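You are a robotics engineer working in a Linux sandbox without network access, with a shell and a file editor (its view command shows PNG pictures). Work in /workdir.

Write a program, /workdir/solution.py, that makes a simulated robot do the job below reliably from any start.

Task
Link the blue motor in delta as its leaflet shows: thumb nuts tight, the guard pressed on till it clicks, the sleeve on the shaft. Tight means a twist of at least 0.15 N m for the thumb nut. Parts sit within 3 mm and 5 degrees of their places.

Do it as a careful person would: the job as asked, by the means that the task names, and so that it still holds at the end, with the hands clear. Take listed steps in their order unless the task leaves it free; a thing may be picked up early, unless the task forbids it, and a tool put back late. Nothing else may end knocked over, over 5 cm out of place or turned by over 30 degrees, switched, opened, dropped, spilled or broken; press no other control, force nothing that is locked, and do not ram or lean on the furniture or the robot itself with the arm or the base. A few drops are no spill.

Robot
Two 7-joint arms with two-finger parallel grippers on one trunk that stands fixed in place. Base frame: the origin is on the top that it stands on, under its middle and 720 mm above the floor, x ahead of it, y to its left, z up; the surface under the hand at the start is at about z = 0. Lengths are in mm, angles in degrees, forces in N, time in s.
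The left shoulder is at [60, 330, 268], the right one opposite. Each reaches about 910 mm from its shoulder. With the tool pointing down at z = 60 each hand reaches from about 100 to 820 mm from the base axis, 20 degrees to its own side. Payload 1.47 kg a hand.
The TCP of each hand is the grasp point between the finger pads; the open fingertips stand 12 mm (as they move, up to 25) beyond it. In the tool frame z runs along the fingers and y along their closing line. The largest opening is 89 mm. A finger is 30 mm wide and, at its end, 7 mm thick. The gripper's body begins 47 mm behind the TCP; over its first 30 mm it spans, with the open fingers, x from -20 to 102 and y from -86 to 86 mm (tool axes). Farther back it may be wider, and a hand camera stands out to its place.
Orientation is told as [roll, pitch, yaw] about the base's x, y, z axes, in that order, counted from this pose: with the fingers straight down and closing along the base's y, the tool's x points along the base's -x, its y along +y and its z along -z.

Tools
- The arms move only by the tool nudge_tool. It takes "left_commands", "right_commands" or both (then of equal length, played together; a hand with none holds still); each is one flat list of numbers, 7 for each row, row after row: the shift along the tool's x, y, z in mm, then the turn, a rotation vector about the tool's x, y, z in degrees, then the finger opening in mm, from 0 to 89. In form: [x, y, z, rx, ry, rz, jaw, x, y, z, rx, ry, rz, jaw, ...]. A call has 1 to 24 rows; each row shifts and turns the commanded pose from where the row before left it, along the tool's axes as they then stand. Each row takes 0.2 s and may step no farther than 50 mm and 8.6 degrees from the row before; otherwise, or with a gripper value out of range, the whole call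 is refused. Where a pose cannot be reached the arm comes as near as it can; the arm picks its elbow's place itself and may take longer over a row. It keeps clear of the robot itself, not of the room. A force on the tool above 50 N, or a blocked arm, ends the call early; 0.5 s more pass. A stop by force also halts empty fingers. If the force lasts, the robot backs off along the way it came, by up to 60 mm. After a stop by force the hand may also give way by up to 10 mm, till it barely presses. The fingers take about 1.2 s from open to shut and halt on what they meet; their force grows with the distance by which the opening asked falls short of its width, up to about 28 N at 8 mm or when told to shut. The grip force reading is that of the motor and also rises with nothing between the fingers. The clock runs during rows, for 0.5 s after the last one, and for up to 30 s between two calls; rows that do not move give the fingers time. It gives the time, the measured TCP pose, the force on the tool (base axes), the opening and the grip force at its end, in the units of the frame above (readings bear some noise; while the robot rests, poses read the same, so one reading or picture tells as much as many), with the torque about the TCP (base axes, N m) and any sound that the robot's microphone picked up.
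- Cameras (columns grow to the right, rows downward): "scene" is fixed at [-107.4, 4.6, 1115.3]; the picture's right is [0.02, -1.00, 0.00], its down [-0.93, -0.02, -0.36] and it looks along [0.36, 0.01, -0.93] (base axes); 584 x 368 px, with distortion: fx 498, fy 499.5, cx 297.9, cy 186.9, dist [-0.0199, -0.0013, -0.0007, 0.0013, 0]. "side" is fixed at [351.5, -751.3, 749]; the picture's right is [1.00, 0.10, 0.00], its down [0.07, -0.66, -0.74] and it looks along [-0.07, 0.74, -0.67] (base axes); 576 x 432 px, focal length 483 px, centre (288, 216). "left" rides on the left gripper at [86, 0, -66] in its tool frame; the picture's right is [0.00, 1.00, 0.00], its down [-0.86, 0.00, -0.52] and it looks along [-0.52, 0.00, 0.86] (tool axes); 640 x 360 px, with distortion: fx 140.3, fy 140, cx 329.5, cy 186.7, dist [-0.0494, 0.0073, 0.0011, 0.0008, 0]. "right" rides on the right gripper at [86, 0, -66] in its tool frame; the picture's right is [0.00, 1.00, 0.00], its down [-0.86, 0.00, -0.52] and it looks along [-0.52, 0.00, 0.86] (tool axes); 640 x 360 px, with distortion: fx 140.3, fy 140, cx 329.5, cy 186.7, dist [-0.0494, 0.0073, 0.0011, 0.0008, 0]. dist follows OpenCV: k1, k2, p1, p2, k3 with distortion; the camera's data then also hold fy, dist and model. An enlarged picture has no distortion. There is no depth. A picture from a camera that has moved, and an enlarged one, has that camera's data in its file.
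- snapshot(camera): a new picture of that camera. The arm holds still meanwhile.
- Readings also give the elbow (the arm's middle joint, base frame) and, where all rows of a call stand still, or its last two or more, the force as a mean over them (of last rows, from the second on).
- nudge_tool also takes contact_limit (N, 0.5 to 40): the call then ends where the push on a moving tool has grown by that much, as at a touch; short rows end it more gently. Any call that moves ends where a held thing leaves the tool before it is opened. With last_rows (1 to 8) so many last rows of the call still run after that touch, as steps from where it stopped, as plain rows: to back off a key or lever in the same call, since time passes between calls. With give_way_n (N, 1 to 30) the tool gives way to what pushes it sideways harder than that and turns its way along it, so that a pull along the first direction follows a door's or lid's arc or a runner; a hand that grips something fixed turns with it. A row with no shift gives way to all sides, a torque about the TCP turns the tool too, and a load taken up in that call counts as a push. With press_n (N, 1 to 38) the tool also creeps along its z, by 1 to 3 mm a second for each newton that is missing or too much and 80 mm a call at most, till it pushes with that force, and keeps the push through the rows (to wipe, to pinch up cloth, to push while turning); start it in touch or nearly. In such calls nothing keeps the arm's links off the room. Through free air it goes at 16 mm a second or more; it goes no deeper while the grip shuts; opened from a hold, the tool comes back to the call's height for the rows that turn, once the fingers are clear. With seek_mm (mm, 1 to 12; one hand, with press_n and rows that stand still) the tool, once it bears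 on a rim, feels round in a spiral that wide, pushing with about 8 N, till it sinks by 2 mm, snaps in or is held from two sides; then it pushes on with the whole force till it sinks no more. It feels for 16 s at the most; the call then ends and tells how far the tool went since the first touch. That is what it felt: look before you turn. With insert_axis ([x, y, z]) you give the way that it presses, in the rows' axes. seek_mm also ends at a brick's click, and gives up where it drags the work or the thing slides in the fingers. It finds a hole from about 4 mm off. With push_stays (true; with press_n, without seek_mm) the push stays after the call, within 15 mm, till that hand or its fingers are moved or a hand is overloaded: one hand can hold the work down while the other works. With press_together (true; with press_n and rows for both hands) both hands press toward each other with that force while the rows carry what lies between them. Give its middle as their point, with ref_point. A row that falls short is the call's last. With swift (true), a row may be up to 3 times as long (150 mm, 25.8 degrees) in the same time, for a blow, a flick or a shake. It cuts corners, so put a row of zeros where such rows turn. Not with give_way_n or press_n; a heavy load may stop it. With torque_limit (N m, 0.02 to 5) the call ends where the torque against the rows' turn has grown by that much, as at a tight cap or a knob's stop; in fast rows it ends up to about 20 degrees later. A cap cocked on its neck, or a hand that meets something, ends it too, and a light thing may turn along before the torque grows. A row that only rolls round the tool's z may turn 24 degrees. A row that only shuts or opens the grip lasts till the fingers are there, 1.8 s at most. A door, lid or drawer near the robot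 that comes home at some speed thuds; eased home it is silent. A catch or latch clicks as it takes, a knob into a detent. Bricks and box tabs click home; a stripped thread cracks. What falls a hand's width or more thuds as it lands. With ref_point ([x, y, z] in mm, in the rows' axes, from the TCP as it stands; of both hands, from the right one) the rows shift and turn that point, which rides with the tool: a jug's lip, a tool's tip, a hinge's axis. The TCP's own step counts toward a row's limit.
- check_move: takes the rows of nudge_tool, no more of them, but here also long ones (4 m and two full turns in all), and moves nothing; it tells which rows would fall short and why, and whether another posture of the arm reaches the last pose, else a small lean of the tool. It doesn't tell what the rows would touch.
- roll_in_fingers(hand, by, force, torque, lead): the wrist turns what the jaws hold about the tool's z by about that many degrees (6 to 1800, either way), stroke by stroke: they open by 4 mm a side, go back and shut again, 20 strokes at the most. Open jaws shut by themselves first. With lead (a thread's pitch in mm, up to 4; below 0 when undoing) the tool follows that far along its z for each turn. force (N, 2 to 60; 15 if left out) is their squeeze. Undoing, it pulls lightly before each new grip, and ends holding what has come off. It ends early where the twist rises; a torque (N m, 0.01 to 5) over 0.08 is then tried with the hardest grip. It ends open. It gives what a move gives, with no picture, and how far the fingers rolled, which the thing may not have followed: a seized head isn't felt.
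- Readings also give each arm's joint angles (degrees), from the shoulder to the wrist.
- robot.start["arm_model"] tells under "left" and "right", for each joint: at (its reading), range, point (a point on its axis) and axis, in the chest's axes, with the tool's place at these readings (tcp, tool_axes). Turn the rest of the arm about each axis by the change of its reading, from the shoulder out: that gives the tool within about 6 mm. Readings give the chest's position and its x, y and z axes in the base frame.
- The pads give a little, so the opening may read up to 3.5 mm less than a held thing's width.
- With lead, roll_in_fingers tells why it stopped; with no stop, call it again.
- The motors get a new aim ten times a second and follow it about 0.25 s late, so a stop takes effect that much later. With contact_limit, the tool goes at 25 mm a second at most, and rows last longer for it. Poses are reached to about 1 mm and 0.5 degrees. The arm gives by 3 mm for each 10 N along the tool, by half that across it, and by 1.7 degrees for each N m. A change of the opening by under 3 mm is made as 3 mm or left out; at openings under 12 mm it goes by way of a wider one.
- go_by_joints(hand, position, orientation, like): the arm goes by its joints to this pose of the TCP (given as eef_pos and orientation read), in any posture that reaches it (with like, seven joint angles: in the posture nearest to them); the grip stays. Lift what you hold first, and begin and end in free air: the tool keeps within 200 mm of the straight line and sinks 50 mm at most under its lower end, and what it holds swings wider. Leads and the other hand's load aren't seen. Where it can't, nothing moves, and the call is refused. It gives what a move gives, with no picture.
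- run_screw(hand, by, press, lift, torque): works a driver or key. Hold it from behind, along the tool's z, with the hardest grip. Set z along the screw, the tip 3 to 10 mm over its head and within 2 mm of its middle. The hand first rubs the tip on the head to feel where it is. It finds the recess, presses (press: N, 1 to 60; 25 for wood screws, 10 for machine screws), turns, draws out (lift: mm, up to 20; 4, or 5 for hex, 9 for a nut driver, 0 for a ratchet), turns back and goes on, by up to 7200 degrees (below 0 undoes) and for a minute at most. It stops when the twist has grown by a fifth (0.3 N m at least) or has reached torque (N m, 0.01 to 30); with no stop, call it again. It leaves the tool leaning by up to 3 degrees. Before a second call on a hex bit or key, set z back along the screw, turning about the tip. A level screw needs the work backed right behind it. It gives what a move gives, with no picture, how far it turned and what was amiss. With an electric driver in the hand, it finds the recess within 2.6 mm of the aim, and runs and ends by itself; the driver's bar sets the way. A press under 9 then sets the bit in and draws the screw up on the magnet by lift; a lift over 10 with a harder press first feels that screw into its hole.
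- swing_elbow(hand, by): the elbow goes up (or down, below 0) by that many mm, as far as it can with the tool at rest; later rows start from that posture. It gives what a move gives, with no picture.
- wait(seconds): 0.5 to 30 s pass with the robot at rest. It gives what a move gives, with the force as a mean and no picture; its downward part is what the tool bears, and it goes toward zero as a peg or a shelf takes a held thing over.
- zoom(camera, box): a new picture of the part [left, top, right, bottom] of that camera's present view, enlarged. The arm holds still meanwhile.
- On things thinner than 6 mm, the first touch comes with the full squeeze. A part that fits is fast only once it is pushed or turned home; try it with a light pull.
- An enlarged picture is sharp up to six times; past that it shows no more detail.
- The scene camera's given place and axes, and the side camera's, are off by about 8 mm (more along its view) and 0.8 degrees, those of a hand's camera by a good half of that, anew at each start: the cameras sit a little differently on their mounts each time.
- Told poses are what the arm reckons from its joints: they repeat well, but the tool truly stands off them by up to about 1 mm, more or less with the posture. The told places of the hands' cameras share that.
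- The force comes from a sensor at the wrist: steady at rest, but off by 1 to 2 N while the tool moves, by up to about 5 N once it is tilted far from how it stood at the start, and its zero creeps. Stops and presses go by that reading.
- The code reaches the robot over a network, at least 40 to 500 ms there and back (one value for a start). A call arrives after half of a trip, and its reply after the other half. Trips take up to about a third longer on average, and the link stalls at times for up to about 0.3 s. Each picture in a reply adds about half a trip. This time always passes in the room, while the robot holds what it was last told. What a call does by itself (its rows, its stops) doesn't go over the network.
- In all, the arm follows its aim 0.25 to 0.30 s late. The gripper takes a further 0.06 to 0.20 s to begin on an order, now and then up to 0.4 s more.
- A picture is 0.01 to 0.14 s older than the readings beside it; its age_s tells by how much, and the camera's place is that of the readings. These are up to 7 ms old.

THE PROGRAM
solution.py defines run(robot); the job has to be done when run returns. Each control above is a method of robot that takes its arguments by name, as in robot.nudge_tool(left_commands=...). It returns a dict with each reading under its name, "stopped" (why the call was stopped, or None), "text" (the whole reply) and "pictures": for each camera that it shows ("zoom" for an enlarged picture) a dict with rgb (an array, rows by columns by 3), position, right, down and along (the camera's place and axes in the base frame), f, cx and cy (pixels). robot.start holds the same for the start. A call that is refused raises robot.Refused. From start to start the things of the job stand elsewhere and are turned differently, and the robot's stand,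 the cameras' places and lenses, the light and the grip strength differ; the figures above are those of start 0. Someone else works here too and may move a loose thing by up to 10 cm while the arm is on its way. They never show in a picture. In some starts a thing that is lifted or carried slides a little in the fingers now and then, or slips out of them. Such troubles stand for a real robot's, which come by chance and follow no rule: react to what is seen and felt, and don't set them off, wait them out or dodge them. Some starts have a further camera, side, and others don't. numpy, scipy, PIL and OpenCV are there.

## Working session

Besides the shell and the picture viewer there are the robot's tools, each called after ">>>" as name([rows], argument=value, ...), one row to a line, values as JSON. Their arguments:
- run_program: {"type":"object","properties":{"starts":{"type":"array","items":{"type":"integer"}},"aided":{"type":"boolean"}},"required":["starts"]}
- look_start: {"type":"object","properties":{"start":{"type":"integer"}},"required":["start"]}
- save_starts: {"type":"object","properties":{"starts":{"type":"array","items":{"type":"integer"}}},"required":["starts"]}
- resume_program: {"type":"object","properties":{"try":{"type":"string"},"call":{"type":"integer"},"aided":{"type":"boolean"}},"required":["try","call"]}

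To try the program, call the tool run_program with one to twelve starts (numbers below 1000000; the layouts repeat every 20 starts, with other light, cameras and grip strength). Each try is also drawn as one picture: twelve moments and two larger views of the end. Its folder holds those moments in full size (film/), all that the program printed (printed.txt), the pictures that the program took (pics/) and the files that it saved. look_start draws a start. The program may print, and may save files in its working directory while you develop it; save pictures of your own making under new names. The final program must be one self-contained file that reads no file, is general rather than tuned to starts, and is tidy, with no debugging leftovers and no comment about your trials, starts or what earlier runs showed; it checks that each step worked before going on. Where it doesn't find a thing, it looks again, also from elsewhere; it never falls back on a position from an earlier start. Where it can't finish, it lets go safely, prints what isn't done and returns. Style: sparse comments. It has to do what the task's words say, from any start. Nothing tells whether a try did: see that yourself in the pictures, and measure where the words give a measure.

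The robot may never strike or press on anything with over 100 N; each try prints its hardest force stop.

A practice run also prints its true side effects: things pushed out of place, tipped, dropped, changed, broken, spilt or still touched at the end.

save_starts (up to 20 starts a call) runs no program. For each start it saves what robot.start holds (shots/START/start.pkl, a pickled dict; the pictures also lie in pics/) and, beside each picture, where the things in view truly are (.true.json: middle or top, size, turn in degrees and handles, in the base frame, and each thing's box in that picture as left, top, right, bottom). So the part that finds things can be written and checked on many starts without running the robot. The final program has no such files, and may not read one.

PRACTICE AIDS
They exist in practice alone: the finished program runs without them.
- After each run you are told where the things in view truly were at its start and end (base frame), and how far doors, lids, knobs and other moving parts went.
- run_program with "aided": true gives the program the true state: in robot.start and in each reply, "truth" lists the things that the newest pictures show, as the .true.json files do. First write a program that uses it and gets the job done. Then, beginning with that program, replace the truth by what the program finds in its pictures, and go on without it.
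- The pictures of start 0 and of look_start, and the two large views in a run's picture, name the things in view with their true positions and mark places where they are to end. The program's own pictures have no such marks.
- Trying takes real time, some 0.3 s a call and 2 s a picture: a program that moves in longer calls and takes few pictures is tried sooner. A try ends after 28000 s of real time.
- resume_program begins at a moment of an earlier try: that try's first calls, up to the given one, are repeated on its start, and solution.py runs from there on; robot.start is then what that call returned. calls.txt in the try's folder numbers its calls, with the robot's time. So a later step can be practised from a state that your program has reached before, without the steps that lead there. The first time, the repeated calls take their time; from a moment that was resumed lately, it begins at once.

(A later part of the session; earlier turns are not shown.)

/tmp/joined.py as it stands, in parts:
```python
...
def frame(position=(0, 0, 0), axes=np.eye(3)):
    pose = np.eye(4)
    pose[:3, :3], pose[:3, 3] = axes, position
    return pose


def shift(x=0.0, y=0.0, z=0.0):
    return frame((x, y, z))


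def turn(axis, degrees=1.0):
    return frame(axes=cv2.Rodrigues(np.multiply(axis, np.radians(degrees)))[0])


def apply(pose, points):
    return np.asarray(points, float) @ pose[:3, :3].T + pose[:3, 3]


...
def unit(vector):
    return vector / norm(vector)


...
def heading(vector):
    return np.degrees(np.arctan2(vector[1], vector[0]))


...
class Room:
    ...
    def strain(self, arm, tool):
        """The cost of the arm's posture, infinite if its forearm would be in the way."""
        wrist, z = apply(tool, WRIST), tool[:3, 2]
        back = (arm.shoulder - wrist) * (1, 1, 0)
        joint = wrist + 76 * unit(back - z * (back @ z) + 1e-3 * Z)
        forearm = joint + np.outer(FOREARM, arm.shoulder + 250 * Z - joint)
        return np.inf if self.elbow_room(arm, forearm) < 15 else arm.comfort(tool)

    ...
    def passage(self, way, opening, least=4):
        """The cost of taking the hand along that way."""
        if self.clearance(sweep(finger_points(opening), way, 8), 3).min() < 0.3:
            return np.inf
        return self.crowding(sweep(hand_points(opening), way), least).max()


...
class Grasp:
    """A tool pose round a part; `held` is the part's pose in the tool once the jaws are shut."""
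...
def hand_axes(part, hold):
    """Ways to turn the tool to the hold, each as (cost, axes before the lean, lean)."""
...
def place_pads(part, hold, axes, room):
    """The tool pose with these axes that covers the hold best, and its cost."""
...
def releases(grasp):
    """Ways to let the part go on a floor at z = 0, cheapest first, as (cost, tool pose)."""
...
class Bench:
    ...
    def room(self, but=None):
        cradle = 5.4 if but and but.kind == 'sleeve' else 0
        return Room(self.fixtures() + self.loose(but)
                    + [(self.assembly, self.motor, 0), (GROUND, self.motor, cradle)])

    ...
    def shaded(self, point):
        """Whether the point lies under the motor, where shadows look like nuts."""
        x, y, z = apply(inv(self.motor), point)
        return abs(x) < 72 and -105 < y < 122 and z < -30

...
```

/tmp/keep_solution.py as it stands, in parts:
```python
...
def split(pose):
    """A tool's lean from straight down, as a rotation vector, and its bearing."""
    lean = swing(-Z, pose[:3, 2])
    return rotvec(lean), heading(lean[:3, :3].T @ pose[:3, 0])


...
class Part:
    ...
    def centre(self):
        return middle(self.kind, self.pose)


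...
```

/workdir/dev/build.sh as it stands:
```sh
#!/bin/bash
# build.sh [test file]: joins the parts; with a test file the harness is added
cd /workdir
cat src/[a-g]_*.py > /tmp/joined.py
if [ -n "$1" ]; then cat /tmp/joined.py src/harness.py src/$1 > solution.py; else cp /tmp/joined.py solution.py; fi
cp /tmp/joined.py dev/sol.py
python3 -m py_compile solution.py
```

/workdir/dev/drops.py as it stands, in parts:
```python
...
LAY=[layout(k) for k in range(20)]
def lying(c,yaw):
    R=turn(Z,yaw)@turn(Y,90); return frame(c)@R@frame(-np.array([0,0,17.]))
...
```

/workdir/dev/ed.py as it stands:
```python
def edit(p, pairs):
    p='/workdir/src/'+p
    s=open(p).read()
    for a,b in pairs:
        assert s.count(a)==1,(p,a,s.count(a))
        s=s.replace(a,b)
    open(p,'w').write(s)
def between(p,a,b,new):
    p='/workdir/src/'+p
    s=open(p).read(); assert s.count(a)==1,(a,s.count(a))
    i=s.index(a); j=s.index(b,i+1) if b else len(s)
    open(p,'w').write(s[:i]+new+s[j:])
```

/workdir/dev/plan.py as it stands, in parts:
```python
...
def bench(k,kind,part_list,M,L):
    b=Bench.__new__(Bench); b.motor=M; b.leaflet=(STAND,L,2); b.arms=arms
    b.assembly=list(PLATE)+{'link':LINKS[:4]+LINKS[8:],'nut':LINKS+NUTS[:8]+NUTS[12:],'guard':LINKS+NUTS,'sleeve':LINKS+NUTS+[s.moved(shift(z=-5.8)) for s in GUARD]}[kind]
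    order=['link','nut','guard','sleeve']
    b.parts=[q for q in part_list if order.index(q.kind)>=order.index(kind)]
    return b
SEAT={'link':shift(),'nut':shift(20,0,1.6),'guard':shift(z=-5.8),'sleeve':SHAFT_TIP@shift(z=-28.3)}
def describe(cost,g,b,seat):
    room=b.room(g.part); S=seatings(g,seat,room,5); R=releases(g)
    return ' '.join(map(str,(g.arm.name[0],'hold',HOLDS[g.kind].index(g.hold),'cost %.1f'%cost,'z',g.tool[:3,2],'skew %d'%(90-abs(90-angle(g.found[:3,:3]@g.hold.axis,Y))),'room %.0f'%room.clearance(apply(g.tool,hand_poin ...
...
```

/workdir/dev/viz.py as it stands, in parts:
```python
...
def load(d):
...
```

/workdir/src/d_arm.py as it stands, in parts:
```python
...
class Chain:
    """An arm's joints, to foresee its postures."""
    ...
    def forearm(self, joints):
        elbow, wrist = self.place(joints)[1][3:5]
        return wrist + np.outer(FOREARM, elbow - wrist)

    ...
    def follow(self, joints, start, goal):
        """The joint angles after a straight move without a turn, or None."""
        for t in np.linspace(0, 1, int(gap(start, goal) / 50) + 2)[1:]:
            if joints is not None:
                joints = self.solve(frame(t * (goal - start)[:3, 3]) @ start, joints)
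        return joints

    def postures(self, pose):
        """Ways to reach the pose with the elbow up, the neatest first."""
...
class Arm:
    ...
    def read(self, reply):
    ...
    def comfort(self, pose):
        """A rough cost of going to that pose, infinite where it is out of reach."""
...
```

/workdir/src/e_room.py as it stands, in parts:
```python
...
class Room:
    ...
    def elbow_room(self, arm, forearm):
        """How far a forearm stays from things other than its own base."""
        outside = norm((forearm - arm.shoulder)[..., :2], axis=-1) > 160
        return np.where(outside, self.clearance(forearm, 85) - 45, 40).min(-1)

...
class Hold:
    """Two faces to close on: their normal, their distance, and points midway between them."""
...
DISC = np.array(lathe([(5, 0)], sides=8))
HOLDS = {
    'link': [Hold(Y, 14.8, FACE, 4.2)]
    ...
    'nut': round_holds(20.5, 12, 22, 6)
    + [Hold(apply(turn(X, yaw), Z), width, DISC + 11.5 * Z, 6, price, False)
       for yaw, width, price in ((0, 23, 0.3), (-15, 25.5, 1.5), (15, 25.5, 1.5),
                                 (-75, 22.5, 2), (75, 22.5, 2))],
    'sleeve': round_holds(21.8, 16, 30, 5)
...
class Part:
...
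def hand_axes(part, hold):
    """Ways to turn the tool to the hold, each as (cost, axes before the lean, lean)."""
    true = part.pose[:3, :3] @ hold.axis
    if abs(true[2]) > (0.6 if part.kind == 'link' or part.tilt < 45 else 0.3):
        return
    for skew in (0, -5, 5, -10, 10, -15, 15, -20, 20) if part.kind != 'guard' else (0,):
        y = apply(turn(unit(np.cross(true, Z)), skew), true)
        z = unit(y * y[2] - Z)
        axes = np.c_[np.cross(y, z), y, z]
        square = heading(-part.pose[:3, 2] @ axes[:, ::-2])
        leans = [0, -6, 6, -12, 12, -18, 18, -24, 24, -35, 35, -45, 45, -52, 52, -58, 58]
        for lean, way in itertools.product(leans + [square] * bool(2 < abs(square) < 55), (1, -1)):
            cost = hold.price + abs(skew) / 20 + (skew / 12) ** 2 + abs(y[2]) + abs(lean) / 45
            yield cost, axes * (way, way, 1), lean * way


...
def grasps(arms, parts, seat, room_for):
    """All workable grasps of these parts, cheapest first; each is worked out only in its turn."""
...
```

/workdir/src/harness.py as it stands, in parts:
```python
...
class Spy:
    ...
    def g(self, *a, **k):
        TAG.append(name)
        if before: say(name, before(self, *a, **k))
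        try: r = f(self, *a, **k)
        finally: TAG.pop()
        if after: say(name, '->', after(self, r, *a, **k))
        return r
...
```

```bash
cd /workdir/dev && python3 - <<'EOF'
from ed import *
edit('e_room.py',[
("""    + [Hold(apply(turn(X, yaw), Z), width, DISC + 11.5 * Z, 6, price, False)
       for yaw, width, price in ((0, 23, 0.3), (-15, 25.5, 1.5), (15, 25.5, 1.5),
                                 (-75, 22.5, 2), (75, 22.5, 2))],""",
"""    + [Hold(apply(turn(X, yaw), Z), NUT_WIDTHS[abs(yaw)][0], DISC + 11.5 * Z, 6,
            NUT_WIDTHS[abs(yaw)][1], False) for yaw in range(-75, 76, 15)],"""),
("HOLDS = {","""# A lying nut's width at these angles from its axis, and the price of holding it so.
NUT_WIDTHS = {0: (23, 0.3), 15: (25.5, 1.5), 30: (28, 5), 45: (28, 6), 60: (26, 5), 75: (22.5, 2)}
HOLDS = {"""),
("-52, 52, -58, 58]","-52, 52, -58, 58, -65, 65, -71, 71]"),
])
EOF
./build.sh t_full.py; cat > drops_b.py <<'EOF'
exec(open('/workdir/dev/drops.py').read().split("if __name__")[0])
st=pickle.load(open('/workdir/shots/0/start.pkl','rb'))
for a in arms: a.chain=Chain(st['arm_model'][a.name],frame(st['chest position'],np.transpose(st['chest axes'])))
def feasible(g,room):
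    out=shift(z=max(0,225-g.hover[2,3]))@g.hover
    for q in g.arm.chain.postures(g.tool)[:2]:
        if room.elbow_room(g.arm,g.arm.chain.forearm(q))>=15:
            h=g.arm.chain.follow(q,g.tool,g.hover)
            if h is not None and g.arm.chain.follow(h,g.hover,out) is not None: return True
    return False
if __name__=='__main__':
  bad=pickle.load(open(sys.argv[1],'rb'))
  if sys.argv[1]=='bad1.pkl': bad.append((6,lying((116,-244,10.3),115))); bad.append((6,lying((116,-244,10.3),65)))
  for k,P in bad:
    M,L,items=LAY[k]; part=Part('nut',P); others=[Part(kk,Ps[0]) for kk,Ps,t in items if kk!='nut']
    b=bench(k,'nut',others+[part],M,L); seat=M@SEAT['nut']; t0=time.time(); room=b.room()
    G=next(((i,c,g) for i,(c,g) in enumerate(itertools.islice(grasps(arms,[part],seat,b.room),60)) if feasible(g,room)),None)
    print(k,'at',part.centre.round(),'loc',apply(inv(M),part.centre)[:2].round(),'z%.0f'%(heading(P[:3,2])),'shaded' if b.shaded(part.centre) else '',f'#{G[0]} '+describe(G[1],G[2],b,seat) if G else 'NONE','%.0fs'%(time.time()-t0),flush=True)
EOF
(python3 drops_b.py bad1.pkl > d1.txt &); python3 drops_b.py bad2.pkl > d2.txt; sleep 8; cat d1.txt d2.txt
```

```text
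Traceback (most recent call last):
Traceback (most recent call last):
  File "/workdir/dev/drops_b.py", line 1, in <module>
    exec(open('/workdir/dev/drops.py').read().split("if __name__")[0])
    ~~~~^^^^^^^^^^^^^^^^^^^^^^^^^^^^^^^^^^^^^^^^^^^^^^^^^^^^^^^^^^^^^^
  File "<string>", line 2
    exec(open('/workdir/dev/plan.py').read().split("
                                                   ^
SyntaxError: unterminated string literal (detected at line 2)
  File "/workdir/dev/drops_b.py", line 1, in <module>
    exec(open('/workdir/dev/drops.py').read().split("if __name__")[0])
    ~~~~^^^^^^^^^^^^^^^^^^^^^^^^^^^^^^^^^^^^^^^^^^^^^^^^^^^^^^^^^^^^^^
  File "<string>", line 2
    exec(open('/workdir/dev/plan.py').read().split("
                                                   ^
SyntaxError: unterminated string literal (detected at line 2)
```

```bash
cd /workdir/dev && sed -i '1s/.*/exec(open("\/workdir\/dev\/drops.py").read().rsplit("if __name__",1)[0])/' drops_b.py; (python3 drops_b.py bad1.pkl > d1.txt &); python3 drops_b.py bad2.pkl > d2.txt; sleep 15; cat d1.txt d2.txt
```

```text
11 at [ 333. -138.   20.] loc [ 30. -98.] z104 shaded NONE 7s
12 at [313. -81.  20.] loc [-40. -91.] z12 shaded NONE 7s
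19 at [ 318. -139.   20.] loc [ 15. -99.] z30 shaded NONE 5s
0 at [351. -44.  20.] loc [  -2. -104.] z33 shaded #0 l hold 15 cost 15.0 z [-0.02  0.31 -0.95] skew 0 room 5 str 550 seat [] rel [3.5] 3s
1 at [  96. -262.   10.] loc [-257. -272.] z118  NONE 1s
11 at [ 469. -123.   10.] loc [166. -83.] z-52  #0 r hold 15 cost 13.5 z [ 0.31  0.04 -0.95] skew 0 room 10 str 377 seat [] rel [3.5] 2s
19 at [465. -81.  10.] loc [162. -41.] z-65  #0 r hold 15 cost 14.4 z [ 0.31 -0.03 -0.95] skew 0 room 6 str 408 seat [] rel [3.5] 3s
18 at [328. -86.  20.] loc [-25. -96.] z-2 shaded NONE 5s
6 at [169. -54.  20.] loc [-84. -14.] z-31  #0 r hold 13 cost 13.5 z [ 0.21 -0.   -0.98] skew 0 room 9 str 280 seat [] rel [3.8] 2s
0 at [364. -37.  20.] loc [ 11. -97.] z12 shaded NONE 4s
19 at [384. -70.  20.] loc [ 81. -30.] z70  NONE 2s
11 at [ 137. -329.   10.] loc [-166. -289.] z115  NONE 1s
13 at [254.  11.  20.] loc [  1. -99.] z-5 shaded NONE 4s
1 at [323. -88.  20.] loc [-30. -98.] z19 shaded NONE 6s
3 at [414. 158.  20.] loc [ 61. 148.] z-41  #0 l hold 19 cost 15.8 z [-0.12 -0.19 -0.97] skew 4 room 6 str 406 seat [] rel [4.1] 2s
7 at [350.  31.  20.] loc [ 47. -79.] z24 shaded NONE 4s
13 at [216.  19.  20.] loc [-37. -91.] z-9 shaded NONE 6s
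6 at [ 118. -249.   10.] loc [-135. -209.] z115  NONE 2s
6 at [ 114. -249.   10.] loc [-139. -209.] z65  NONE 2s
16 at [320. -62.  20.] loc [ 67. -72.] z-13 shaded #0 r hold 21 cost 14.8 z [-0.23  0.21 -0.95] skew 0 room 7 str 385 seat [] rel [4.0] 5s
2 at [ 391. -130.   20.] loc [ 38. -90.] z-26 shaded NONE 6s
7 at [293.  12.  20.] loc [-10. -98.] z-10 shaded NONE 5s
18 at [371. -92.  20.] loc [  18. -102.] z65 shaded NONE 5s
13 at [336. 118.  20.] loc [83.  8.] z47  NONE 2s
17 at [ 406. -286.   10.] loc [ 153. -196.] z-138  #0 r hold 20 cost 17.6 z [ 0.7  -0.09 -0.7 ] skew 4 room 18 str 187 seat [] rel [4.0] 2s
5 at [ 202. -118.   20.] loc [-51. -78.] z-27 shaded NONE 5s
10 at [168.  16.  20.] loc [-85.   6.] z-42  NONE 3s
0 at [371. -46.  20.] loc [  18. -106.] z-23  #0 r hold 19 cost 14.6 z [-0.09  0.78 -0.62] skew 0 room 14 str 353 seat [] rel [4.1] 3s
10 at [324. -63.  20.] loc [ 71. -73.] z16 shaded #0 r hold 19 cost 13.7 z [-0.22  0.21 -0.95] skew 0 room 10 str 387 seat [] rel [3.5] 3s
6 at [ 213. -132.   20.] loc [-40. -92.] z31 shaded NONE 5s
16 at [341.  21.  20.] loc [88. 11.] z76  #0 l hold 19 cost 15.4 z [-0.55 -0.16 -0.82] skew 0 room 5 str 503 seat [] rel [3.6] 3s
9 at [ 205. -118.   20.] loc [-48. -78.] z-78 shaded NONE 6s
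17 at [  54. -256.   10.] loc [-199. -166.] z-170  NONE 1s
8 at [276. -95.  20.] loc [  23. -105.] z-42 shaded #0 r hold 21 cost 14.8 z [-0.24  0.75 -0.62] skew 0 room 13 str 293 seat [] rel [4.6] 3s
4 at [303. -69.  20.] loc [ 50. -79.] z7 shaded NONE 6s
7 at [325.  15.  20.] loc [ 22. -95.] z9 shaded NONE 5s
2 at [57. -5. 10.] loc [-296.   35.] z46  NONE 1s
```

```bash
cd /workdir/dev && cat > why.py <<'EOF'
exec(open("/workdir/dev/drops_b.py").read().rsplit("if __name__",1)[0])
def why(k,P):
    M,L,items=LAY[k]; part=Part('nut',P); b=bench(k,'nut',[part],M,L); room=b.room(part); C=collections.Counter(); shown=0
    for i,hold in enumerate(HOLDS['nut']):
        for cost,axes,lean in hand_axes(part,hold):
            tool,extra=place_pads(part,hold,axes@turn(Y,lean)[:3,:3],room)
            if extra==np.inf: C['pads' if tool is not None else 'hand']+=1; continue
            for arm in arms:
                s=room.strain(arm,tool)
                if s==np.inf: C['strain '+arm.name+(' reach' if arm.comfort(tool)==np.inf else ' fore')]+=1; continue
                g=Grasp(arm,part,hold,tool); ok=False
                for back in (unit(Z-tool[:3,2]),-tool[:3,2],Z):
                    h=frame(60*back)@tool; ok|=room.passage([tool,h,shift(z=100)@h],hold.opening)<np.inf
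                C['passage' if not ok else 'ok' if releases(g) else 'release']+=1
                if ok and shown<5: shown+=1; g.hover=h; print(i,arm.name,tool[:3,2],feasible(g,room))
    print(part.centre,dict(C))
why(6,lying((116,-244,10.3),115)); why(6,lying((116,-244,10.3),65))
why(19,lying((384,-70,19.7),70)); why(10,lying((168,16,19.7),-42)); why(1,lying((323,-88,19.7),19)); why(18,lying((371,-92,19.7),65))
EOF
python3 why.py; grep -n "look_again\|^examine.*nut" ../runs/028_start106/log.txt | tail -8
```

```text
[ 118.32 -248.98   10.3 ] {'hand': 4493, 'pads': 807}
[ 113.68 -248.98   10.3 ] {'hand': 4569, 'pads': 731}
[382.12 -75.17  19.7 ] {'hand': 4970, 'pads': 330}
12 left [ 0.19 -0.09 -0.98] True
12 right [ 0.19 -0.09 -0.98] True
12 left [ 0.28 -0.14 -0.95] True
12 right [ 0.28 -0.14 -0.95] True
12 left [ 0.13  0.03 -0.99] True
[163.91  19.68  19.7 ] {'hand': 4742, 'pads': 552, 'ok': 12}
13 left [ 0.2   0.23 -0.95] True
13 right [ 0.2   0.23 -0.95] True
14 left [ 0.31  0.64 -0.71] True
14 right [ 0.31  0.64 -0.71] True
14 left [ 0.31  0.64 -0.71] True
[317.8  -89.79  19.7 ] {'hand': 4390, 'pads': 902, 'ok': 9, 'passage': 6, 'strain left fore': 1}
13 left [-0.06  0.7  -0.71] False
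13 right [-0.06  0.7  -0.71] True
13 left [-0.06  0.7  -0.71] False
13 right [-0.06  0.7  -0.71] True
13 left [-0.07  0.79 -0.62] False
[368.68 -96.98  19.7 ] {'hand': 4458, 'pads': 829, 'passage': 14, 'ok': 6, 'release': 3, 'strain left reach': 3}
2477:examine -> #2184 nut [380.3 316.7   9.8] tilt 90 x-179 merit 0.15
2479:examine -> #2185 nut [343.1 335.2  11.1] tilt 64 x-90 merit 0.18
2481:examine -> #2186 nut [517.3 219.1  11.3] tilt 62 x137 merit 0.30
2483:examine -> #2187 nut [642.6 552.6  14.4] tilt 124 x-1 merit 0.24
2485:examine -> #2188 nut [639.1 577.2   9.8] tilt 90 x14 merit 0.21
2487:examine -> #2189 nut [534.6 225.8  11. ] tilt 0 x-1 merit 0.31
2499:examine -> #2204 nut [117.6 293.3   9.8] tilt 90 x173 merit 0.22
2501:examine -> #2205 nut [255.4 229.1  19.2] tilt 90 x55 merit 0.25
```

```bash
cd /workdir && dev/build.sh t_full.py && (python3 -m pyflakes dev/sol.py 2>/dev/null; true)
```

```text
(no output)
```

>>> run_program(starts=[202,203,207,208,209,210,213,214,215,216,218,206], aided=true)

```text
start 202: the program ran to its end; ended at 1254 s after 920 calls; force stops 0; side effects: none; picture: runs/029_start202/film.png
truly, at the start (base frame, mm): blue strap link middle [235.0, -44.0, 15.0], turned 118.0 degrees; blue strap link middle [373.0, 278.0, 15.0], turned -96.0 degrees; blue strap link middle [296.0, 235.0, 15.0], turned -90.0 degrees; shaft sleeve middle [296.0, -312.0, 21.0], turned 86.0 degrees; thumb nut middle [250.0, -113.0, 21.0], turned 12.0 degrees; thumb nut middle [581.0, -289.0, 10.0], turned 53.0 degrees; thumb nut middle [419.0, -318.0, 21.0], turned 95.0 degrees; thumb nut middle [465.0, -65.0, 21.0], turned 155.0 degrees; thumb nut middle [374.0, -288.0, 21.0], turned 103.0 degrees; thumb nut middle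 [480.0, -397.0, 21.0], turned -16.0 degrees; clear guard middle [410.0, 185.0, 39.0], turned -90.0 degrees; blue motor middle [353.0, -48.0, 89.0], turned -90.0 degrees; motor kit board middle [358.0, -50.0, 7.0], turned -90.0 degrees
truly, at the end (base frame, mm): blue strap link middle [353.0, 4.0, 160.0], turned -89.0 degrees; blue strap link middle [354.0, -36.0, 160.0], turned -90.0 degrees; blue strap link middle [353.0, -76.0, 160.0], turned -90.0 degrees; shaft sleeve middle [354.0, -154.0, 77.0], turned 0.0 degrees; thumb nut middle [334.0, -75.0, 168.0], turned -53.0 degrees; thumb nut middle [334.0, 5.0, 168.0], turned -34.0 degrees; thumb nut middle [334.0, -35.0, 168.0], turned 84.0 degrees; thumb nut middle [374.0, -35.0, 168.0], turned 153.0 degrees; thumb nut middle [374.0, 5.0, 168.0], turned 145.0 degrees; thumb nut middle [374.0, -75.0, 168.0], turned -9.0 degrees; clear guard middle [354.0, -35.0, 179.0], turned -90.0 degrees
Done: the motor is linked in delta, with guard and sleeve on.

start 203: the program ran to its end; ended at 1405 s after 1088 calls; force stops 0; side effects: none; picture: runs/029_start203/film.png
truly, at the start (base frame, mm): blue strap link middle [237.0, 131.0, 15.0], turned -6.0 degrees; blue strap link middle [246.0, 40.0, 15.0], turned 17.0 degrees; blue strap link middle [296.0, 285.0, 15.0], turned -90.0 degrees; shaft sleeve middle [296.0, -263.0, 21.0], turned 87.0 degrees; thumb nut middle [249.0, -103.0, 21.0], turned 144.0 degrees; thumb nut middle [379.0, -212.0, 21.0], turned -14.0 degrees; thumb nut middle [445.0, -282.0, 21.0], turned -21.0 degrees; thumb nut middle [453.0, 113.0, 21.0], turned -28.0 degrees; thumb nut middle [324.0, -337.0, 21.0], turned -10.0 degrees; thumb nut middle [354.0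, -427.0, 10.0], turned 68.0 degrees; clear guard middle [410.0, 235.0, 39.0], turned -90.0 degrees; blue motor middle [353.0, 2.0, 89.0], turned -90.0 degrees; motor kit board middle [358.0, 0.0, 7.0], turned -90.0 degrees; motor leaflet middle [626.0, -82.0, 133.0], turned -91.0 degrees
truly, at the end (base frame, mm): blue strap link middle [354.0, 14.0, 160.0], turned 90.0 degrees; blue strap link middle [354.0, 54.0, 160.0], turned -90.0 degrees; blue strap link middle [354.0, -26.0, 160.0], turned -90.0 degrees; shaft sleeve middle [353.0, -105.0, 77.0], turned 0.0 degrees; thumb nut middle [333.0, -26.0, 168.0], turned 135.0 degrees; thumb nut middle [333.0, 14.0, 168.0], turned -20.0 degrees; thumb nut middle [373.0, 14.0, 168.0], turned -18.0 degrees; thumb nut middle [373.0, -26.0, 168.0], turned -49.0 degrees; thumb nut middle [373.0, 54.0, 168.0], turned 39.0 degrees; thumb nut middle [333.0, 54.0, 168.0], turned -165.0 degrees; clear guard middle [353.0, 14.0, 179.0], turned -90.0 degrees
Done: the motor is linked in delta, with guard and sleeve on.

start 207: the program ran to its end; ended at 1147 s after 885 calls; force stops 0; side effects: none; picture: runs/029_start207/film.png
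truly, at the start (base frame, mm): blue strap link middle [172.0, 142.0, 13.0], turned 60.0 degrees; blue strap link middle [170.0, 223.0, 8.0], turned 180.0 degrees; blue strap link middle [203.0, 467.0, 15.0], turned 119.0 degrees; shaft sleeve middle [246.0, -163.0, 21.0], turned 86.0 degrees; thumb nut middle [429.0, -159.0, 21.0], turned -32.0 degrees; thumb nut middle [297.0, -88.0, 21.0], turned -122.0 degrees; thumb nut middle [297.0, -45.0, 21.0], turned 171.0 degrees; thumb nut middle [396.0, -90.0, 21.0], turned 74.0 degrees; thumb nut middle [338.0, -94.0, 21.0], turned 117.0 degrees; thumb nut middle [330.0, -227.0, 21.0], turned 28.0 degrees; clear guard middle [376.0, 351.0, 39.0], turned 35.0 degrees; motor leaflet middle [567.0, 115.0, 133.0], turned -90.0 degrees; blue motor middle [303.0, 102.0, 89.0], turned -90.0 degrees; motor kit board middle [308.0, 100.0, 7.0], turned -90.0 degrees
truly, at the end (base frame, mm): blue strap link middle [304.0, 113.0, 160.0], turned -90.0 degrees; blue strap link middle [303.0, 153.0, 160.0], turned -90.0 degrees; blue strap link middle [303.0, 73.0, 160.0], turned 89.0 degrees; shaft sleeve middle [304.0, -6.0, 77.0], turned -180.0 degrees; thumb nut middle [283.0, 73.0, 168.0], turned -31.0 degrees; thumb nut middle [323.0, 153.0, 168.0], turned -142.0 degrees; thumb nut middle [323.0, 113.0, 168.0], turned -169.0 degrees; thumb nut middle [283.0, 113.0, 168.0], turned 57.0 degrees; thumb nut middle [283.0, 153.0, 168.0], turned 129.0 degrees; thumb nut middle [323.0, 73.0, 168.0], turned 22.0 degrees; clear guard middle [303.0, 113.0, 179.0], turned -90.0 degrees
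Done: the motor is linked in delta, with guard and sleeve on.

start 208: the program ran to its end; ended at 2489 s after 1284 calls; force stops 0; side effects: none; picture: runs/029_start208/film.png
truly, at the start (base frame, mm): blue strap link middle [254.0, 360.0, 15.0], turned -169.0 degrees; blue strap link middle [217.0, 229.0, 15.0], turned 7.0 degrees; blue strap link middle [196.0, 285.0, 15.0], turned -90.0 degrees; shaft sleeve middle [196.0, -263.0, 21.0], turned 88.0 degrees; thumb nut middle [371.0, -353.0, 21.0], turned -43.0 degrees; thumb nut middle [288.0, -399.0, 10.0], turned -9.0 degrees; thumb nut middle [241.0, -395.0, 10.0], turned -2.0 degrees; thumb nut middle [293.0, -165.0, 21.0], turned 144.0 degrees; thumb nut middle [325.0, -331.0, 21.0], turned -91.0 degrees; thumb nut middle [279.0, -249.0, 21.0], turned -70.0 degrees; clear guard middle [310.0, 235.0, 39.0], turned -90.0 degrees; blue motor middle [253.0, 2.0, 89.0], turned -90.0 degrees; motor leaflet middle [516.0, 22.0, 133.0], turned -86.0 degrees; spares board middle [322.0, -250.0, 705.0], turned -90.0 degrees; links middle [330.0, -172.0, 717.0], turned 0.0 degrees; motor kit board middle [258.0, 0.0, 7.0], turned -90.0 degrees
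truly, at the end (base frame, mm): 
Stopped: the thumb nut 2 could not be fitted
Not done: thumb nut 2, thumb nut 3, thumb nut 4, thumb nut 5, thumb nut 6, guard, shaft sleeve

start 209: the program ran to its end; ended at 1426 s after 1045 calls; force stops 0; side effects: none; picture: runs/029_start209/film.png
truly, at the start (base frame, mm): blue strap link middle [218.0, 287.0, 15.0], turned -1.0 degrees; blue strap link middle [129.0, 23.0, 15.0], turned -13.0 degrees; blue strap link middle [196.0, 235.0, 15.0], turned -90.0 degrees; shaft sleeve middle [196.0, -313.0, 21.0], turned 88.0 degrees; thumb nut middle [144.0, -146.0, 21.0], turned 173.0 degrees; thumb nut middle [237.0, -400.0, 21.0], turned -89.0 degrees; thumb nut middle [147.0, -201.0, 21.0], turned -43.0 degrees; thumb nut middle [419.0, 55.0, 10.0], turned -95.0 degrees; thumb nut middle [218.0, -200.0, 21.0], turned 144.0 degrees; thumb nut middle [270.0, -232.0, 21.0], turned -153.0 degrees; clear guard middle [323.0, 214.0, 39.0], turned 5.0 degrees; blue motor middle [253.0, -48.0, 89.0], turned -90.0 degrees; motor leaflet middle [528.0, -50.0, 133.0], turned -90.0 degrees; motor kit board middle [258.0, -50.0, 7.0], turned -90.0 degrees
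truly, at the end (base frame, mm): blue strap link middle [253.0, -36.0, 160.0], turned 89.0 degrees; blue strap link middle [253.0, 4.0, 160.0], turned -91.0 degrees; blue strap link middle [252.0, -76.0, 160.0], turned -91.0 degrees; shaft sleeve middle [251.0, -154.0, 77.0], turned -1.0 degrees; thumb nut middle [272.0, -76.0, 168.0], turned -153.0 degrees; thumb nut middle [233.0, -36.0, 168.0], turned -63.0 degrees; thumb nut middle [273.0, 4.0, 168.0], turned -55.0 degrees; thumb nut middle [233.0, 4.0, 168.0], turned 9.0 degrees; thumb nut middle [232.0, -76.0, 168.0], turned 102.0 degrees; thumb nut middle [273.0, -36.0, 168.0], turned -168.0 degrees; clear guard middle [253.0, -36.0, 179.0], turned -91.0 degrees
Done: the motor is linked in delta, with guard and sleeve on.

start 210: the program ran to its end; ended at 1536 s after 1057 calls; force stops 0; side effects: none; picture: runs/029_start210/film.png
truly, at the start (base frame, mm): blue strap link middle [217.0, 231.0, 15.0], turned -73.0 degrees; blue strap link middle [142.0, 111.0, 15.0], turned 166.0 degrees; blue strap link middle [196.0, 285.0, 15.0], turned -90.0 degrees; shaft sleeve middle [196.0, -263.0, 21.0], turned 88.0 degrees; thumb nut middle [227.0, -158.0, 21.0], turned 113.0 degrees; thumb nut middle [226.0, -381.0, 12.0], turned -142.0 degrees; thumb nut middle [180.0, -149.0, 21.0], turned -179.0 degrees; thumb nut middle [350.0, 43.0, 21.0], turned -54.0 degrees; thumb nut middle [302.0, -314.0, 21.0], turned 88.0 degrees; thumb nut middle [408.0, -390.0, 10.0], turned 45.0 degrees; clear guard middle [317.0, 282.0, 39.0], turned -93.0 degrees; motor leaflet middle [527.0, -26.0, 133.0], turned -90.0 degrees; blue motor middle [253.0, 2.0, 89.0], turned -90.0 degrees;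 motor kit board middle [258.0, 0.0, 7.0], turned -90.0 degrees
truly, at the end (base frame, mm): blue strap link middle [252.0, -27.0, 160.0], turned -90.0 degrees; blue strap link middle [253.0, 53.0, 160.0], turned 89.0 degrees; blue strap link middle [253.0, 13.0, 160.0], turned -90.0 degrees; shaft sleeve middle [252.0, -105.0, 77.0], turned 0.0 degrees; thumb nut middle [273.0, 13.0, 168.0], turned 93.0 degrees; thumb nut middle [273.0, 53.0, 168.0], turned -77.0 degrees; thumb nut middle [233.0, -27.0, 168.0], turned -172.0 degrees; thumb nut middle [273.0, -27.0, 168.0], turned -55.0 degrees; thumb nut middle [233.0, 13.0, 168.0], turned 116.0 degrees; thumb nut middle [233.0, 53.0, 168.0], turned -121.0 degrees; clear guard middle [253.0, 13.0, 179.0], turned -90.0 degrees
Done: the motor is linked in delta, with guard and sleeve on.

start 213: the program ran to its end; ended at 1822 s after 1189 calls; force stops 0; side effects: none; picture: runs/029_start213/film.png
truly, at the start (base frame, mm): blue strap link middle [140.0, 215.0, 15.0], turned 4.0 degrees; blue strap link middle [196.0, 335.0, 15.0], turned -90.0 degrees; blue strap link middle [184.0, 407.0, 15.0], turned -166.0 degrees; shaft sleeve middle [196.0, -163.0, 21.0], turned 88.0 degrees; thumb nut middle [138.0, 52.0, 21.0], turned -101.0 degrees; thumb nut middle [226.0, -93.0, 21.0], turned 159.0 degrees; thumb nut middle [342.0, -254.0, 21.0], turned -138.0 degrees; thumb nut middle [360.0, 36.0, 21.0], turned 79.0 degrees; thumb nut middle [100.0, -69.0, 10.0], turned 96.0 degrees; thumb nut middle [386.0, -231.0, 21.0], turned -16.0 degrees; clear guard middle [322.0, 346.0, 39.0], turned 73.0 degrees; motor leaflet middle [513.0, 138.0, 133.0], turned -91.0 degrees; blue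 motor middle [253.0, 102.0, 89.0], turned -90.0 degrees; motor kit board middle [258.0, 100.0, 7.0], turned -90.0 degrees
truly, at the end (base frame, mm): blue strap link middle [250.0, 73.0, 160.0], turned 87.0 degrees; blue strap link middle [253.0, 152.0, 160.0], turned -93.0 degrees; blue strap link middle [252.0, 112.0, 160.0], turned 87.0 degrees; shaft sleeve middle [247.0, -6.0, 77.0], turned 178.0 degrees; thumb nut middle [270.0, 72.0, 168.0], turned -16.0 degrees; thumb nut middle [231.0, 113.0, 168.0], turned 139.0 degrees; thumb nut middle [273.0, 152.0, 168.0], turned -118.0 degrees; thumb nut middle [271.0, 112.0, 168.0], turned 63.0 degrees; thumb nut middle [233.0, 153.0, 168.0], turned 144.0 degrees; thumb nut middle [230.0, 73.0, 168.0], turned 14.0 degrees; clear guard middle [251.0, 112.0, 179.0], turned 88.0 degrees
Done: the motor is linked in delta, with guard and sleeve on.

start 214: the program ran to its end; ended at 1516 s after 992 calls; force stops 0; side effects: none; picture: runs/029_start214/film.png
truly, at the start (base frame, mm): blue strap link middle [361.0, -43.0, 15.0], turned 112.0 degrees; blue strap link middle [316.0, 173.0, 14.0], turned 1.0 degrees; blue strap link middle [303.0, 109.0, 15.0], turned -112.0 degrees; shaft sleeve middle [296.0, -463.0, 21.0], turned 87.0 degrees; thumb nut middle [333.0, -424.0, 21.0], turned 163.0 degrees; thumb nut middle [458.0, -490.0, 21.0], turned -13.0 degrees; thumb nut middle [255.0, -273.0, 21.0], turned -153.0 degrees; thumb nut middle [511.0, -152.0, 10.0], turned -73.0 degrees; thumb nut middle [256.0, -350.0, 21.0], turned 93.0 degrees; thumb nut middle [329.0, -568.0, 21.0], turned 98.0 degrees; clear guard middle [437.0, 122.0, 39.0], turned 138.0 degrees; blue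 motor middle [353.0, -198.0, 89.0], turned -90.0 degrees; motor kit board middle [358.0, -200.0, 7.0], turned -90.0 degrees; motor leaflet middle [624.0, -225.0, 133.0], turned -88.0 degrees
truly, at the end (base frame, mm): blue strap link middle [355.0, -146.0, 160.0], turned -90.0 degrees; blue strap link middle [355.0, -187.0, 160.0], turned -91.0 degrees; blue strap link middle [355.0, -227.0, 160.0], turned -91.0 degrees; shaft sleeve middle [354.0, -306.0, 77.0], turned -1.0 degrees; thumb nut middle [335.0, -187.0, 168.0], turned 168.0 degrees; thumb nut middle [375.0, -227.0, 168.0], turned -28.0 degrees; thumb nut middle [375.0, -147.0, 168.0], turned 91.0 degrees; thumb nut middle [335.0, -147.0, 168.0], turned -122.0 degrees; thumb nut middle [335.0, -227.0, 168.0], turned 82.0 degrees; thumb nut middle [375.0, -187.0, 168.0], turned 95.0 degrees; clear guard middle [355.0, -187.0, 179.0], turned 90.0 degrees
Done: the motor is linked in delta, with guard and sleeve on.

start 215: the program ran to its end; ended at 1481 s after 1046 calls; force stops 0; side effects: none; picture: runs/029_start215/film.png
truly, at the start (base frame, mm): blue strap link middle [233.0, 18.0, 15.0], turned 100.0 degrees; blue strap link middle [206.0, 128.0, 8.0], turned 17.0 degrees; blue strap link middle [261.0, 369.0, 15.0], turned -75.0 degrees; shaft sleeve middle [296.0, -263.0, 21.0], turned 86.0 degrees; thumb nut middle [518.0, -207.0, 10.0], turned 79.0 degrees; thumb nut middle [361.0, -223.0, 21.0], turned 141.0 degrees; thumb nut middle [435.0, -381.0, 12.0], turned 1.0 degrees; thumb nut middle [496.0, 61.0, 12.0], turned -96.0 degrees; thumb nut middle [182.0, -56.0, 12.0], turned -108.0 degrees; thumb nut middle [366.0, -267.0, 21.0], turned -172.0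 degrees; clear guard middle [414.0, 291.0, 39.0], turned 72.0 degrees; blue motor middle [353.0, 2.0, 89.0], turned -90.0 degrees; motor kit board middle [358.0, 0.0, 7.0], turned -90.0 degrees; motor leaflet middle [628.0, -38.0, 133.0], turned -89.0 degrees
truly, at the end (base frame, mm): blue strap link middle [352.0, 14.0, 160.0], turned -90.0 degrees; blue strap link middle [352.0, 53.0, 160.0], turned 90.0 degrees; blue strap link middle [353.0, -26.0, 160.0], turned -90.0 degrees; shaft sleeve middle [353.0, -105.0, 77.0], turned 0.0 degrees; thumb nut middle [373.0, 54.0, 168.0], turned -121.0 degrees; thumb nut middle [333.0, 14.0, 168.0], turned 135.0 degrees; thumb nut middle [333.0, -26.0, 168.0], turned 85.0 degrees; thumb nut middle [373.0, -26.0, 168.0], turned -107.0 degrees; thumb nut middle [333.0, 54.0, 168.0], turned 63.0 degrees; thumb nut middle [373.0, 14.0, 168.0], turned 166.0 degrees; clear guard middle [353.0, 14.0, 179.0], turned 90.0 degrees
Done: the motor is linked in delta, with guard and sleeve on.

start 216: the program ran to its end; ended at 1310 s after 985 calls; force stops 0; side effects: none; picture: runs/029_start216/film.png
truly, at the start (base frame, mm): blue strap link middle [144.0, 81.0, 15.0], turned 17.0 degrees; blue strap link middle [200.0, 193.0, 15.0], turned -149.0 degrees; blue strap link middle [199.0, 272.0, 15.0], turned 101.0 degrees; shaft sleeve middle [196.0, -263.0, 21.0], turned 87.0 degrees; thumb nut middle [115.0, -89.0, 12.0], turned 145.0 degrees; thumb nut middle [306.0, -271.0, 21.0], turned 149.0 degrees; thumb nut middle [419.0, -358.0, 10.0], turned 81.0 degrees; thumb nut middle [356.0, 65.0, 21.0], turned 17.0 degrees; thumb nut middle [354.0, -233.0, 21.0], turned 162.0 degrees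; thumb nut middle [182.0, -169.0, 21.0], turned -97.0 degrees; clear guard middle [364.0, 317.0, 39.0], turned 43.0 degrees; blue motor middle [253.0, 2.0, 89.0], turned -90.0 degrees; motor leaflet middle [516.0, -1.0, 133.0], turned -91.0 degrees; motor kit board middle [258.0, 0.0, 7.0], turned -90.0 degrees
truly, at the end (base frame, mm): blue strap link middle [254.0, 53.0, 160.0], turned 89.0 degrees; blue strap link middle [254.0, 13.0, 160.0], turned 89.0 degrees; blue strap link middle [253.0, -27.0, 160.0], turned 89.0 degrees; shaft sleeve middle [252.0, -105.0, 77.0], turned 0.0 degrees; thumb nut middle [273.0, -27.0, 168.0], turned 143.0 degrees; thumb nut middle [233.0, 14.0, 168.0], turned -175.0 degrees; thumb nut middle [234.0, 54.0, 168.0], turned -78.0 degrees; thumb nut middle [274.0, 53.0, 168.0], turned -48.0 degrees; thumb nut middle [273.0, 13.0, 168.0], turned 167.0 degrees; thumb nut middle [233.0, -26.0, 168.0], turned -98.0 degrees; clear guard middle [253.0, 13.0, 179.0], turned -91.0 degrees
Done: the motor is linked in delta, with guard and sleeve on.

start 218: the program ran to its end; ended at 1305 s after 942 calls; force stops 0; side effects: none; picture: runs/029_start218/film.png
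truly, at the start (base frame, mm): blue strap link middle [220.0, 76.0, 13.0], turned -68.0 degrees; blue strap link middle [296.0, 235.0, 15.0], turned -90.0 degrees; blue strap link middle [296.0, 285.0, 15.0], turned -90.0 degrees; shaft sleeve middle [296.0, -262.0, 21.0], turned 85.0 degrees; thumb nut middle [237.0, -115.0, 21.0], turned -124.0 degrees; thumb nut middle [474.0, -261.0, 21.0], turned -173.0 degrees; thumb nut middle [322.0, -195.0, 21.0], turned -145.0 degrees; thumb nut middle [461.0, -71.0, 21.0], turned -47.0 degrees; thumb nut middle [416.0, -418.0, 12.0], turned -35.0 degrees; thumb nut middle [353.0, -300.0, 21.0], turned 24.0 degrees; clear guard middle [413.0, 266.0, 39.0], turned 47.0 degrees; blue motor middle [353.0, 2.0, 89.0], turned -90.0 degrees; motor kit board middle [358.0, 0.0, 7.0], turned -90.0 degrees; motor leaflet middle [617.0, 3.0, 133.0], turned -87.0 degrees
truly, at the end (base frame, mm): blue strap link middle [354.0, 56.0, 160.0], turned -90.0 degrees; blue strap link middle [354.0, 16.0, 160.0], turned -90.0 degrees; blue strap link middle [354.0, -24.0, 160.0], turned -90.0 degrees; shaft sleeve middle [354.0, -103.0, 77.0], turned 0.0 degrees; thumb nut middle [374.0, -24.0, 168.0], turned -117.0 degrees; thumb nut middle [334.0, -24.0, 168.0], turned -167.0 degrees; thumb nut middle [334.0, 16.0, 168.0], turned -151.0 degrees; thumb nut middle [374.0, 56.0, 168.0], turned -13.0 degrees; thumb nut middle [334.0, 56.0, 168.0], turned -117.0 degrees; thumb nut middle [374.0, 16.0, 168.0], turned 18.0 degrees; clear guard middle [354.0, 16.0, 179.0], turned 90.0 degrees
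Done: the motor is linked in delta, with guard and sleeve on.

start 206: the program ran to its end; ended at 1683 s after 1245 calls; force stops 0; side effects: none; picture: runs/029_start206/film.png
truly, at the start (base frame, mm): blue strap link middle [133.0, 69.0, 15.0], turned 160.0 degrees; blue strap link middle [203.0, 326.0, 13.0], turned -155.0 degrees; blue strap link middle [196.0, 235.0, 15.0], turned -90.0 degrees; shaft sleeve middle [196.0, -313.0, 21.0], turned 89.0 degrees; thumb nut middle [132.0, -219.0, 21.0], turned 179.0 degrees; thumb nut middle [131.0, -184.0, 21.0], turned 92.0 degrees; thumb nut middle [246.0, -276.0, 21.0], turned -179.0 degrees; thumb nut middle [403.0, -178.0, 12.0], turned 97.0 degrees; thumb nut middle [259.0, -373.0, 21.0], turned 66.0 degrees; thumb nut middle [208.0, -204.0, 21.0], turned -178.0 degrees; clear guard middle [324.0, 225.0, 39.0], turned 39.0 degrees; motor leaflet middle [529.0, -9.0, 133.0], turned -90.0 degrees; blue motor middle [253.0, -48.0, 89.0], turned -90.0 degrees; spares board middle [322.0, -300.0, 705.0], turned -90.0 degrees; motor kit board middle [258.0, -50.0, 7.0], turned -90.0 degrees; fuses middle [330.0, -300.0, 717.0], turned 0.0 degrees
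truly, at the end (base frame, mm): blue strap link middle [254.0, 4.0, 160.0], turned -91.0 degrees; blue strap link middle [254.0, -36.0, 160.0], turned -90.0 degrees; blue strap link middle [254.0, -76.0, 160.0], turned -90.0 degrees; shaft sleeve middle [253.0, -154.0, 77.0], turned 0.0 degrees; thumb nut middle [274.0, -36.0, 168.0], turned -174.0 degrees; thumb nut middle [233.0, -76.0, 168.0], turned 78.0 degrees; thumb nut middle [234.0, -36.0, 168.0], turned 176.0 degrees; thumb nut middle [273.0, -76.0, 168.0], turned 89.0 degrees; thumb nut middle [234.0, 4.0, 168.0], turned 87.0 degrees; thumb nut middle [274.0, 4.0, 168.0], turned 149.0 degrees; clear guard middle [254.0, -36.0, 179.0], turned 90.0 degrees
Done: the motor is linked in delta, with guard and sleeve on.
```

```bash
cd /workdir && grep -n "WARN\|=====\|REFUSED\|leant\|held thing left\|Traceback" runs/029_start208/log.txt | cut -c1-150 | head -70; for d in runs/029_start*; do echo $d warn $(grep -c WARN $d/log.txt) no $(grep -c "travel NO" $d/log.txt) leant $(grep -c leant $d/log.txt) left $(grep -c "held thing left" $d/log.txt) $(tail -1 $d/log.txt); done
```

```text
119:attempt ======== link 1 t=140.3 real=328 cpu=48
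163:attempt ======== link 2 t=228.6 real=410 cpu=54
198:attempt ======== link 3 t=273.2 real=469 cpu=60
236:attempt ======== thumb nut 1 t=323.3 real=543 cpu=65
264:sight_motor -> #274 WARN [252.5   9.  155.5] z[-0. -0.  1.] x0.8 0.38
276:tighten -> WARN
295:finish_part -> WARN
307:attempt ======== thumb nut 1 t=427.5 real=653 cpu=82
351:insert -> WARN off [-0.21 -0.21 10.73] load [0. 0. 0.]
370:tighten -> WARN
391:finish_part -> WARN
400:sight_motor -> #413 WARN [253.1   6.2 142.1] z[-0. -0.  1.] x0.3 0.5
466:attempt ======== thumb nut 2 t=701.7 real=1053 cpu=103
494:sight_motor -> #513 WARN [252.6   9.5 154.4] z[-0. -0.  1.] x0.4 0.4
506:tighten -> WARN
523:finish_part -> WARN
535:attempt ======== thumb nut 2 t=804.0 real=1157 cpu=120
562:sight_motor -> #584 WARN [252.6   9.8 153.8] z[-0. -0.  1.] x0.3 0.46
574:tighten -> WARN
591:finish_part -> WARN
603:attempt ======== thumb nut 2 t=905.6 real=1261 cpu=135
614:approach -> WARN no grasp
615:look_again WARN nut [ 291.93 -389.82    1.85]
646:attempt ======== thumb nut 2 t=944.3 real=1330 cpu=157
686:tighten -> WARN
707:finish_part -> WARN
714:attempt ======== thumb nut 2 t=1053.2 real=1454 cpu=175
728:pick -> WARN
730:attempt ======== thumb nut 2 t=1082.3 real=1491 cpu=185
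745:pick -> WARN
747:attempt ======== thumb nut 2 t=1120.8 real=1561 cpu=207
760:pick -> WARN
762:attempt ======== thumb nut 2 t=1156.3 real=1626 cpu=229
783:pick -> WARN
785:attempt ======== thumb nut 2 t=1233.0 real=1773 cpu=285
798:pick -> WARN
800:attempt ======== thumb nut 2 t=1270.8 real=1856 cpu=308
813:pick -> WARN
815:attempt ======== thumb nut 2 t=1309.4 real=1944 cpu=333
837:pick -> WARN
839:attempt ======== thumb nut 2 t=1389.1 real=2061 cpu=383
854:look_again WARN nut [ 177.54 -137.59    7.26]
887:recheck -> WARN gone
889:attempt ======== thumb nut 2 t=1465.4 real=2182 cpu=429
896:REFUSED go_by_joints it found no way there; nothing moved
898:REFUSED go_by_joints it found no way there; nothing moved
901:REFUSED go_by_joints it found no way there; nothing moved
917:pick -> WARN
919:attempt ======== thumb nut 2 t=1541.6 real=2256 cpu=460
943:REFUSED go_by_joints it found no way there; nothing moved
945:REFUSED go_by_joints it found no way there; nothing moved
946:REFUSED go_by_joints it found no way there; nothing moved
968:pick -> WARN
970:attempt ======== thumb nut 2 t=1665.5 real=2414 cpu=531
1060:approach -> WARN no grasp
1061:look_again WARN nut [  50.84 -214.57   -2.14]
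1074:attempt ======== thumb nut 2 t=1738.1 real=2622 cpu=637
1160:approach -> WARN no grasp
1161:look_again WARN nut [ 165.22 -138.37   14.43]
1174:attempt ======== thumb nut 2 t=1856.0 real=2913 cpu=796
1257:approach -> WARN no grasp
1258:look_again WARN nut [ 241.65 -384.83   -3.34]
1266:attempt ======== thumb nut 2 t=1856.0 real=3098 cpu=900
1367:pick -> WARN
1369:attempt ======== thumb nut 2 t=2262.6 real=3299 cpu=1002
1459:pick -> WARN
1461:attempt ======== thumb nut 2 t=2408.1 real=3452 cpu=1047
1470:look_again WARN nut [ 167.29 -139.63   14.96]
1508:recheck -> WARN gone
runs/029_start202 warn 3 no 0 leant 0 left 0 END real=2040 cpu=154
runs/029_start203 warn 0 no 4 leant 0 left 0 END real=2357 cpu=230
runs/029_start206 warn 3 no 3 leant 0 left 0 END real=2693 cpu=302
runs/029_start207 warn 0 no 0 leant 0 left 0 END real=1979 cpu=129
runs/029_start208 warn 38 no 195 leant 0 left 0 END real=3541 cpu=1076
runs/029_start209 warn 3 no 2 leant 0 left 0 END real=2399 cpu=212
runs/029_start210 warn 1 no 1 leant 0 left 1 END real=2543 cpu=269
runs/029_start213 warn 0 no 4 leant 0 left 0 END real=2748 cpu=258
runs/029_start214 warn 2 no 2 leant 0 left 0 END real=2455 cpu=195
runs/029_start215 warn 5 no 2 leant 0 left 1 END real=2416 cpu=260
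runs/029_start216 warn 0 no 0 leant 0 left 0 END real=2267 cpu=188
runs/029_start218 warn 3 no 0 leant 0 left 0 END real=2089 cpu=154
```

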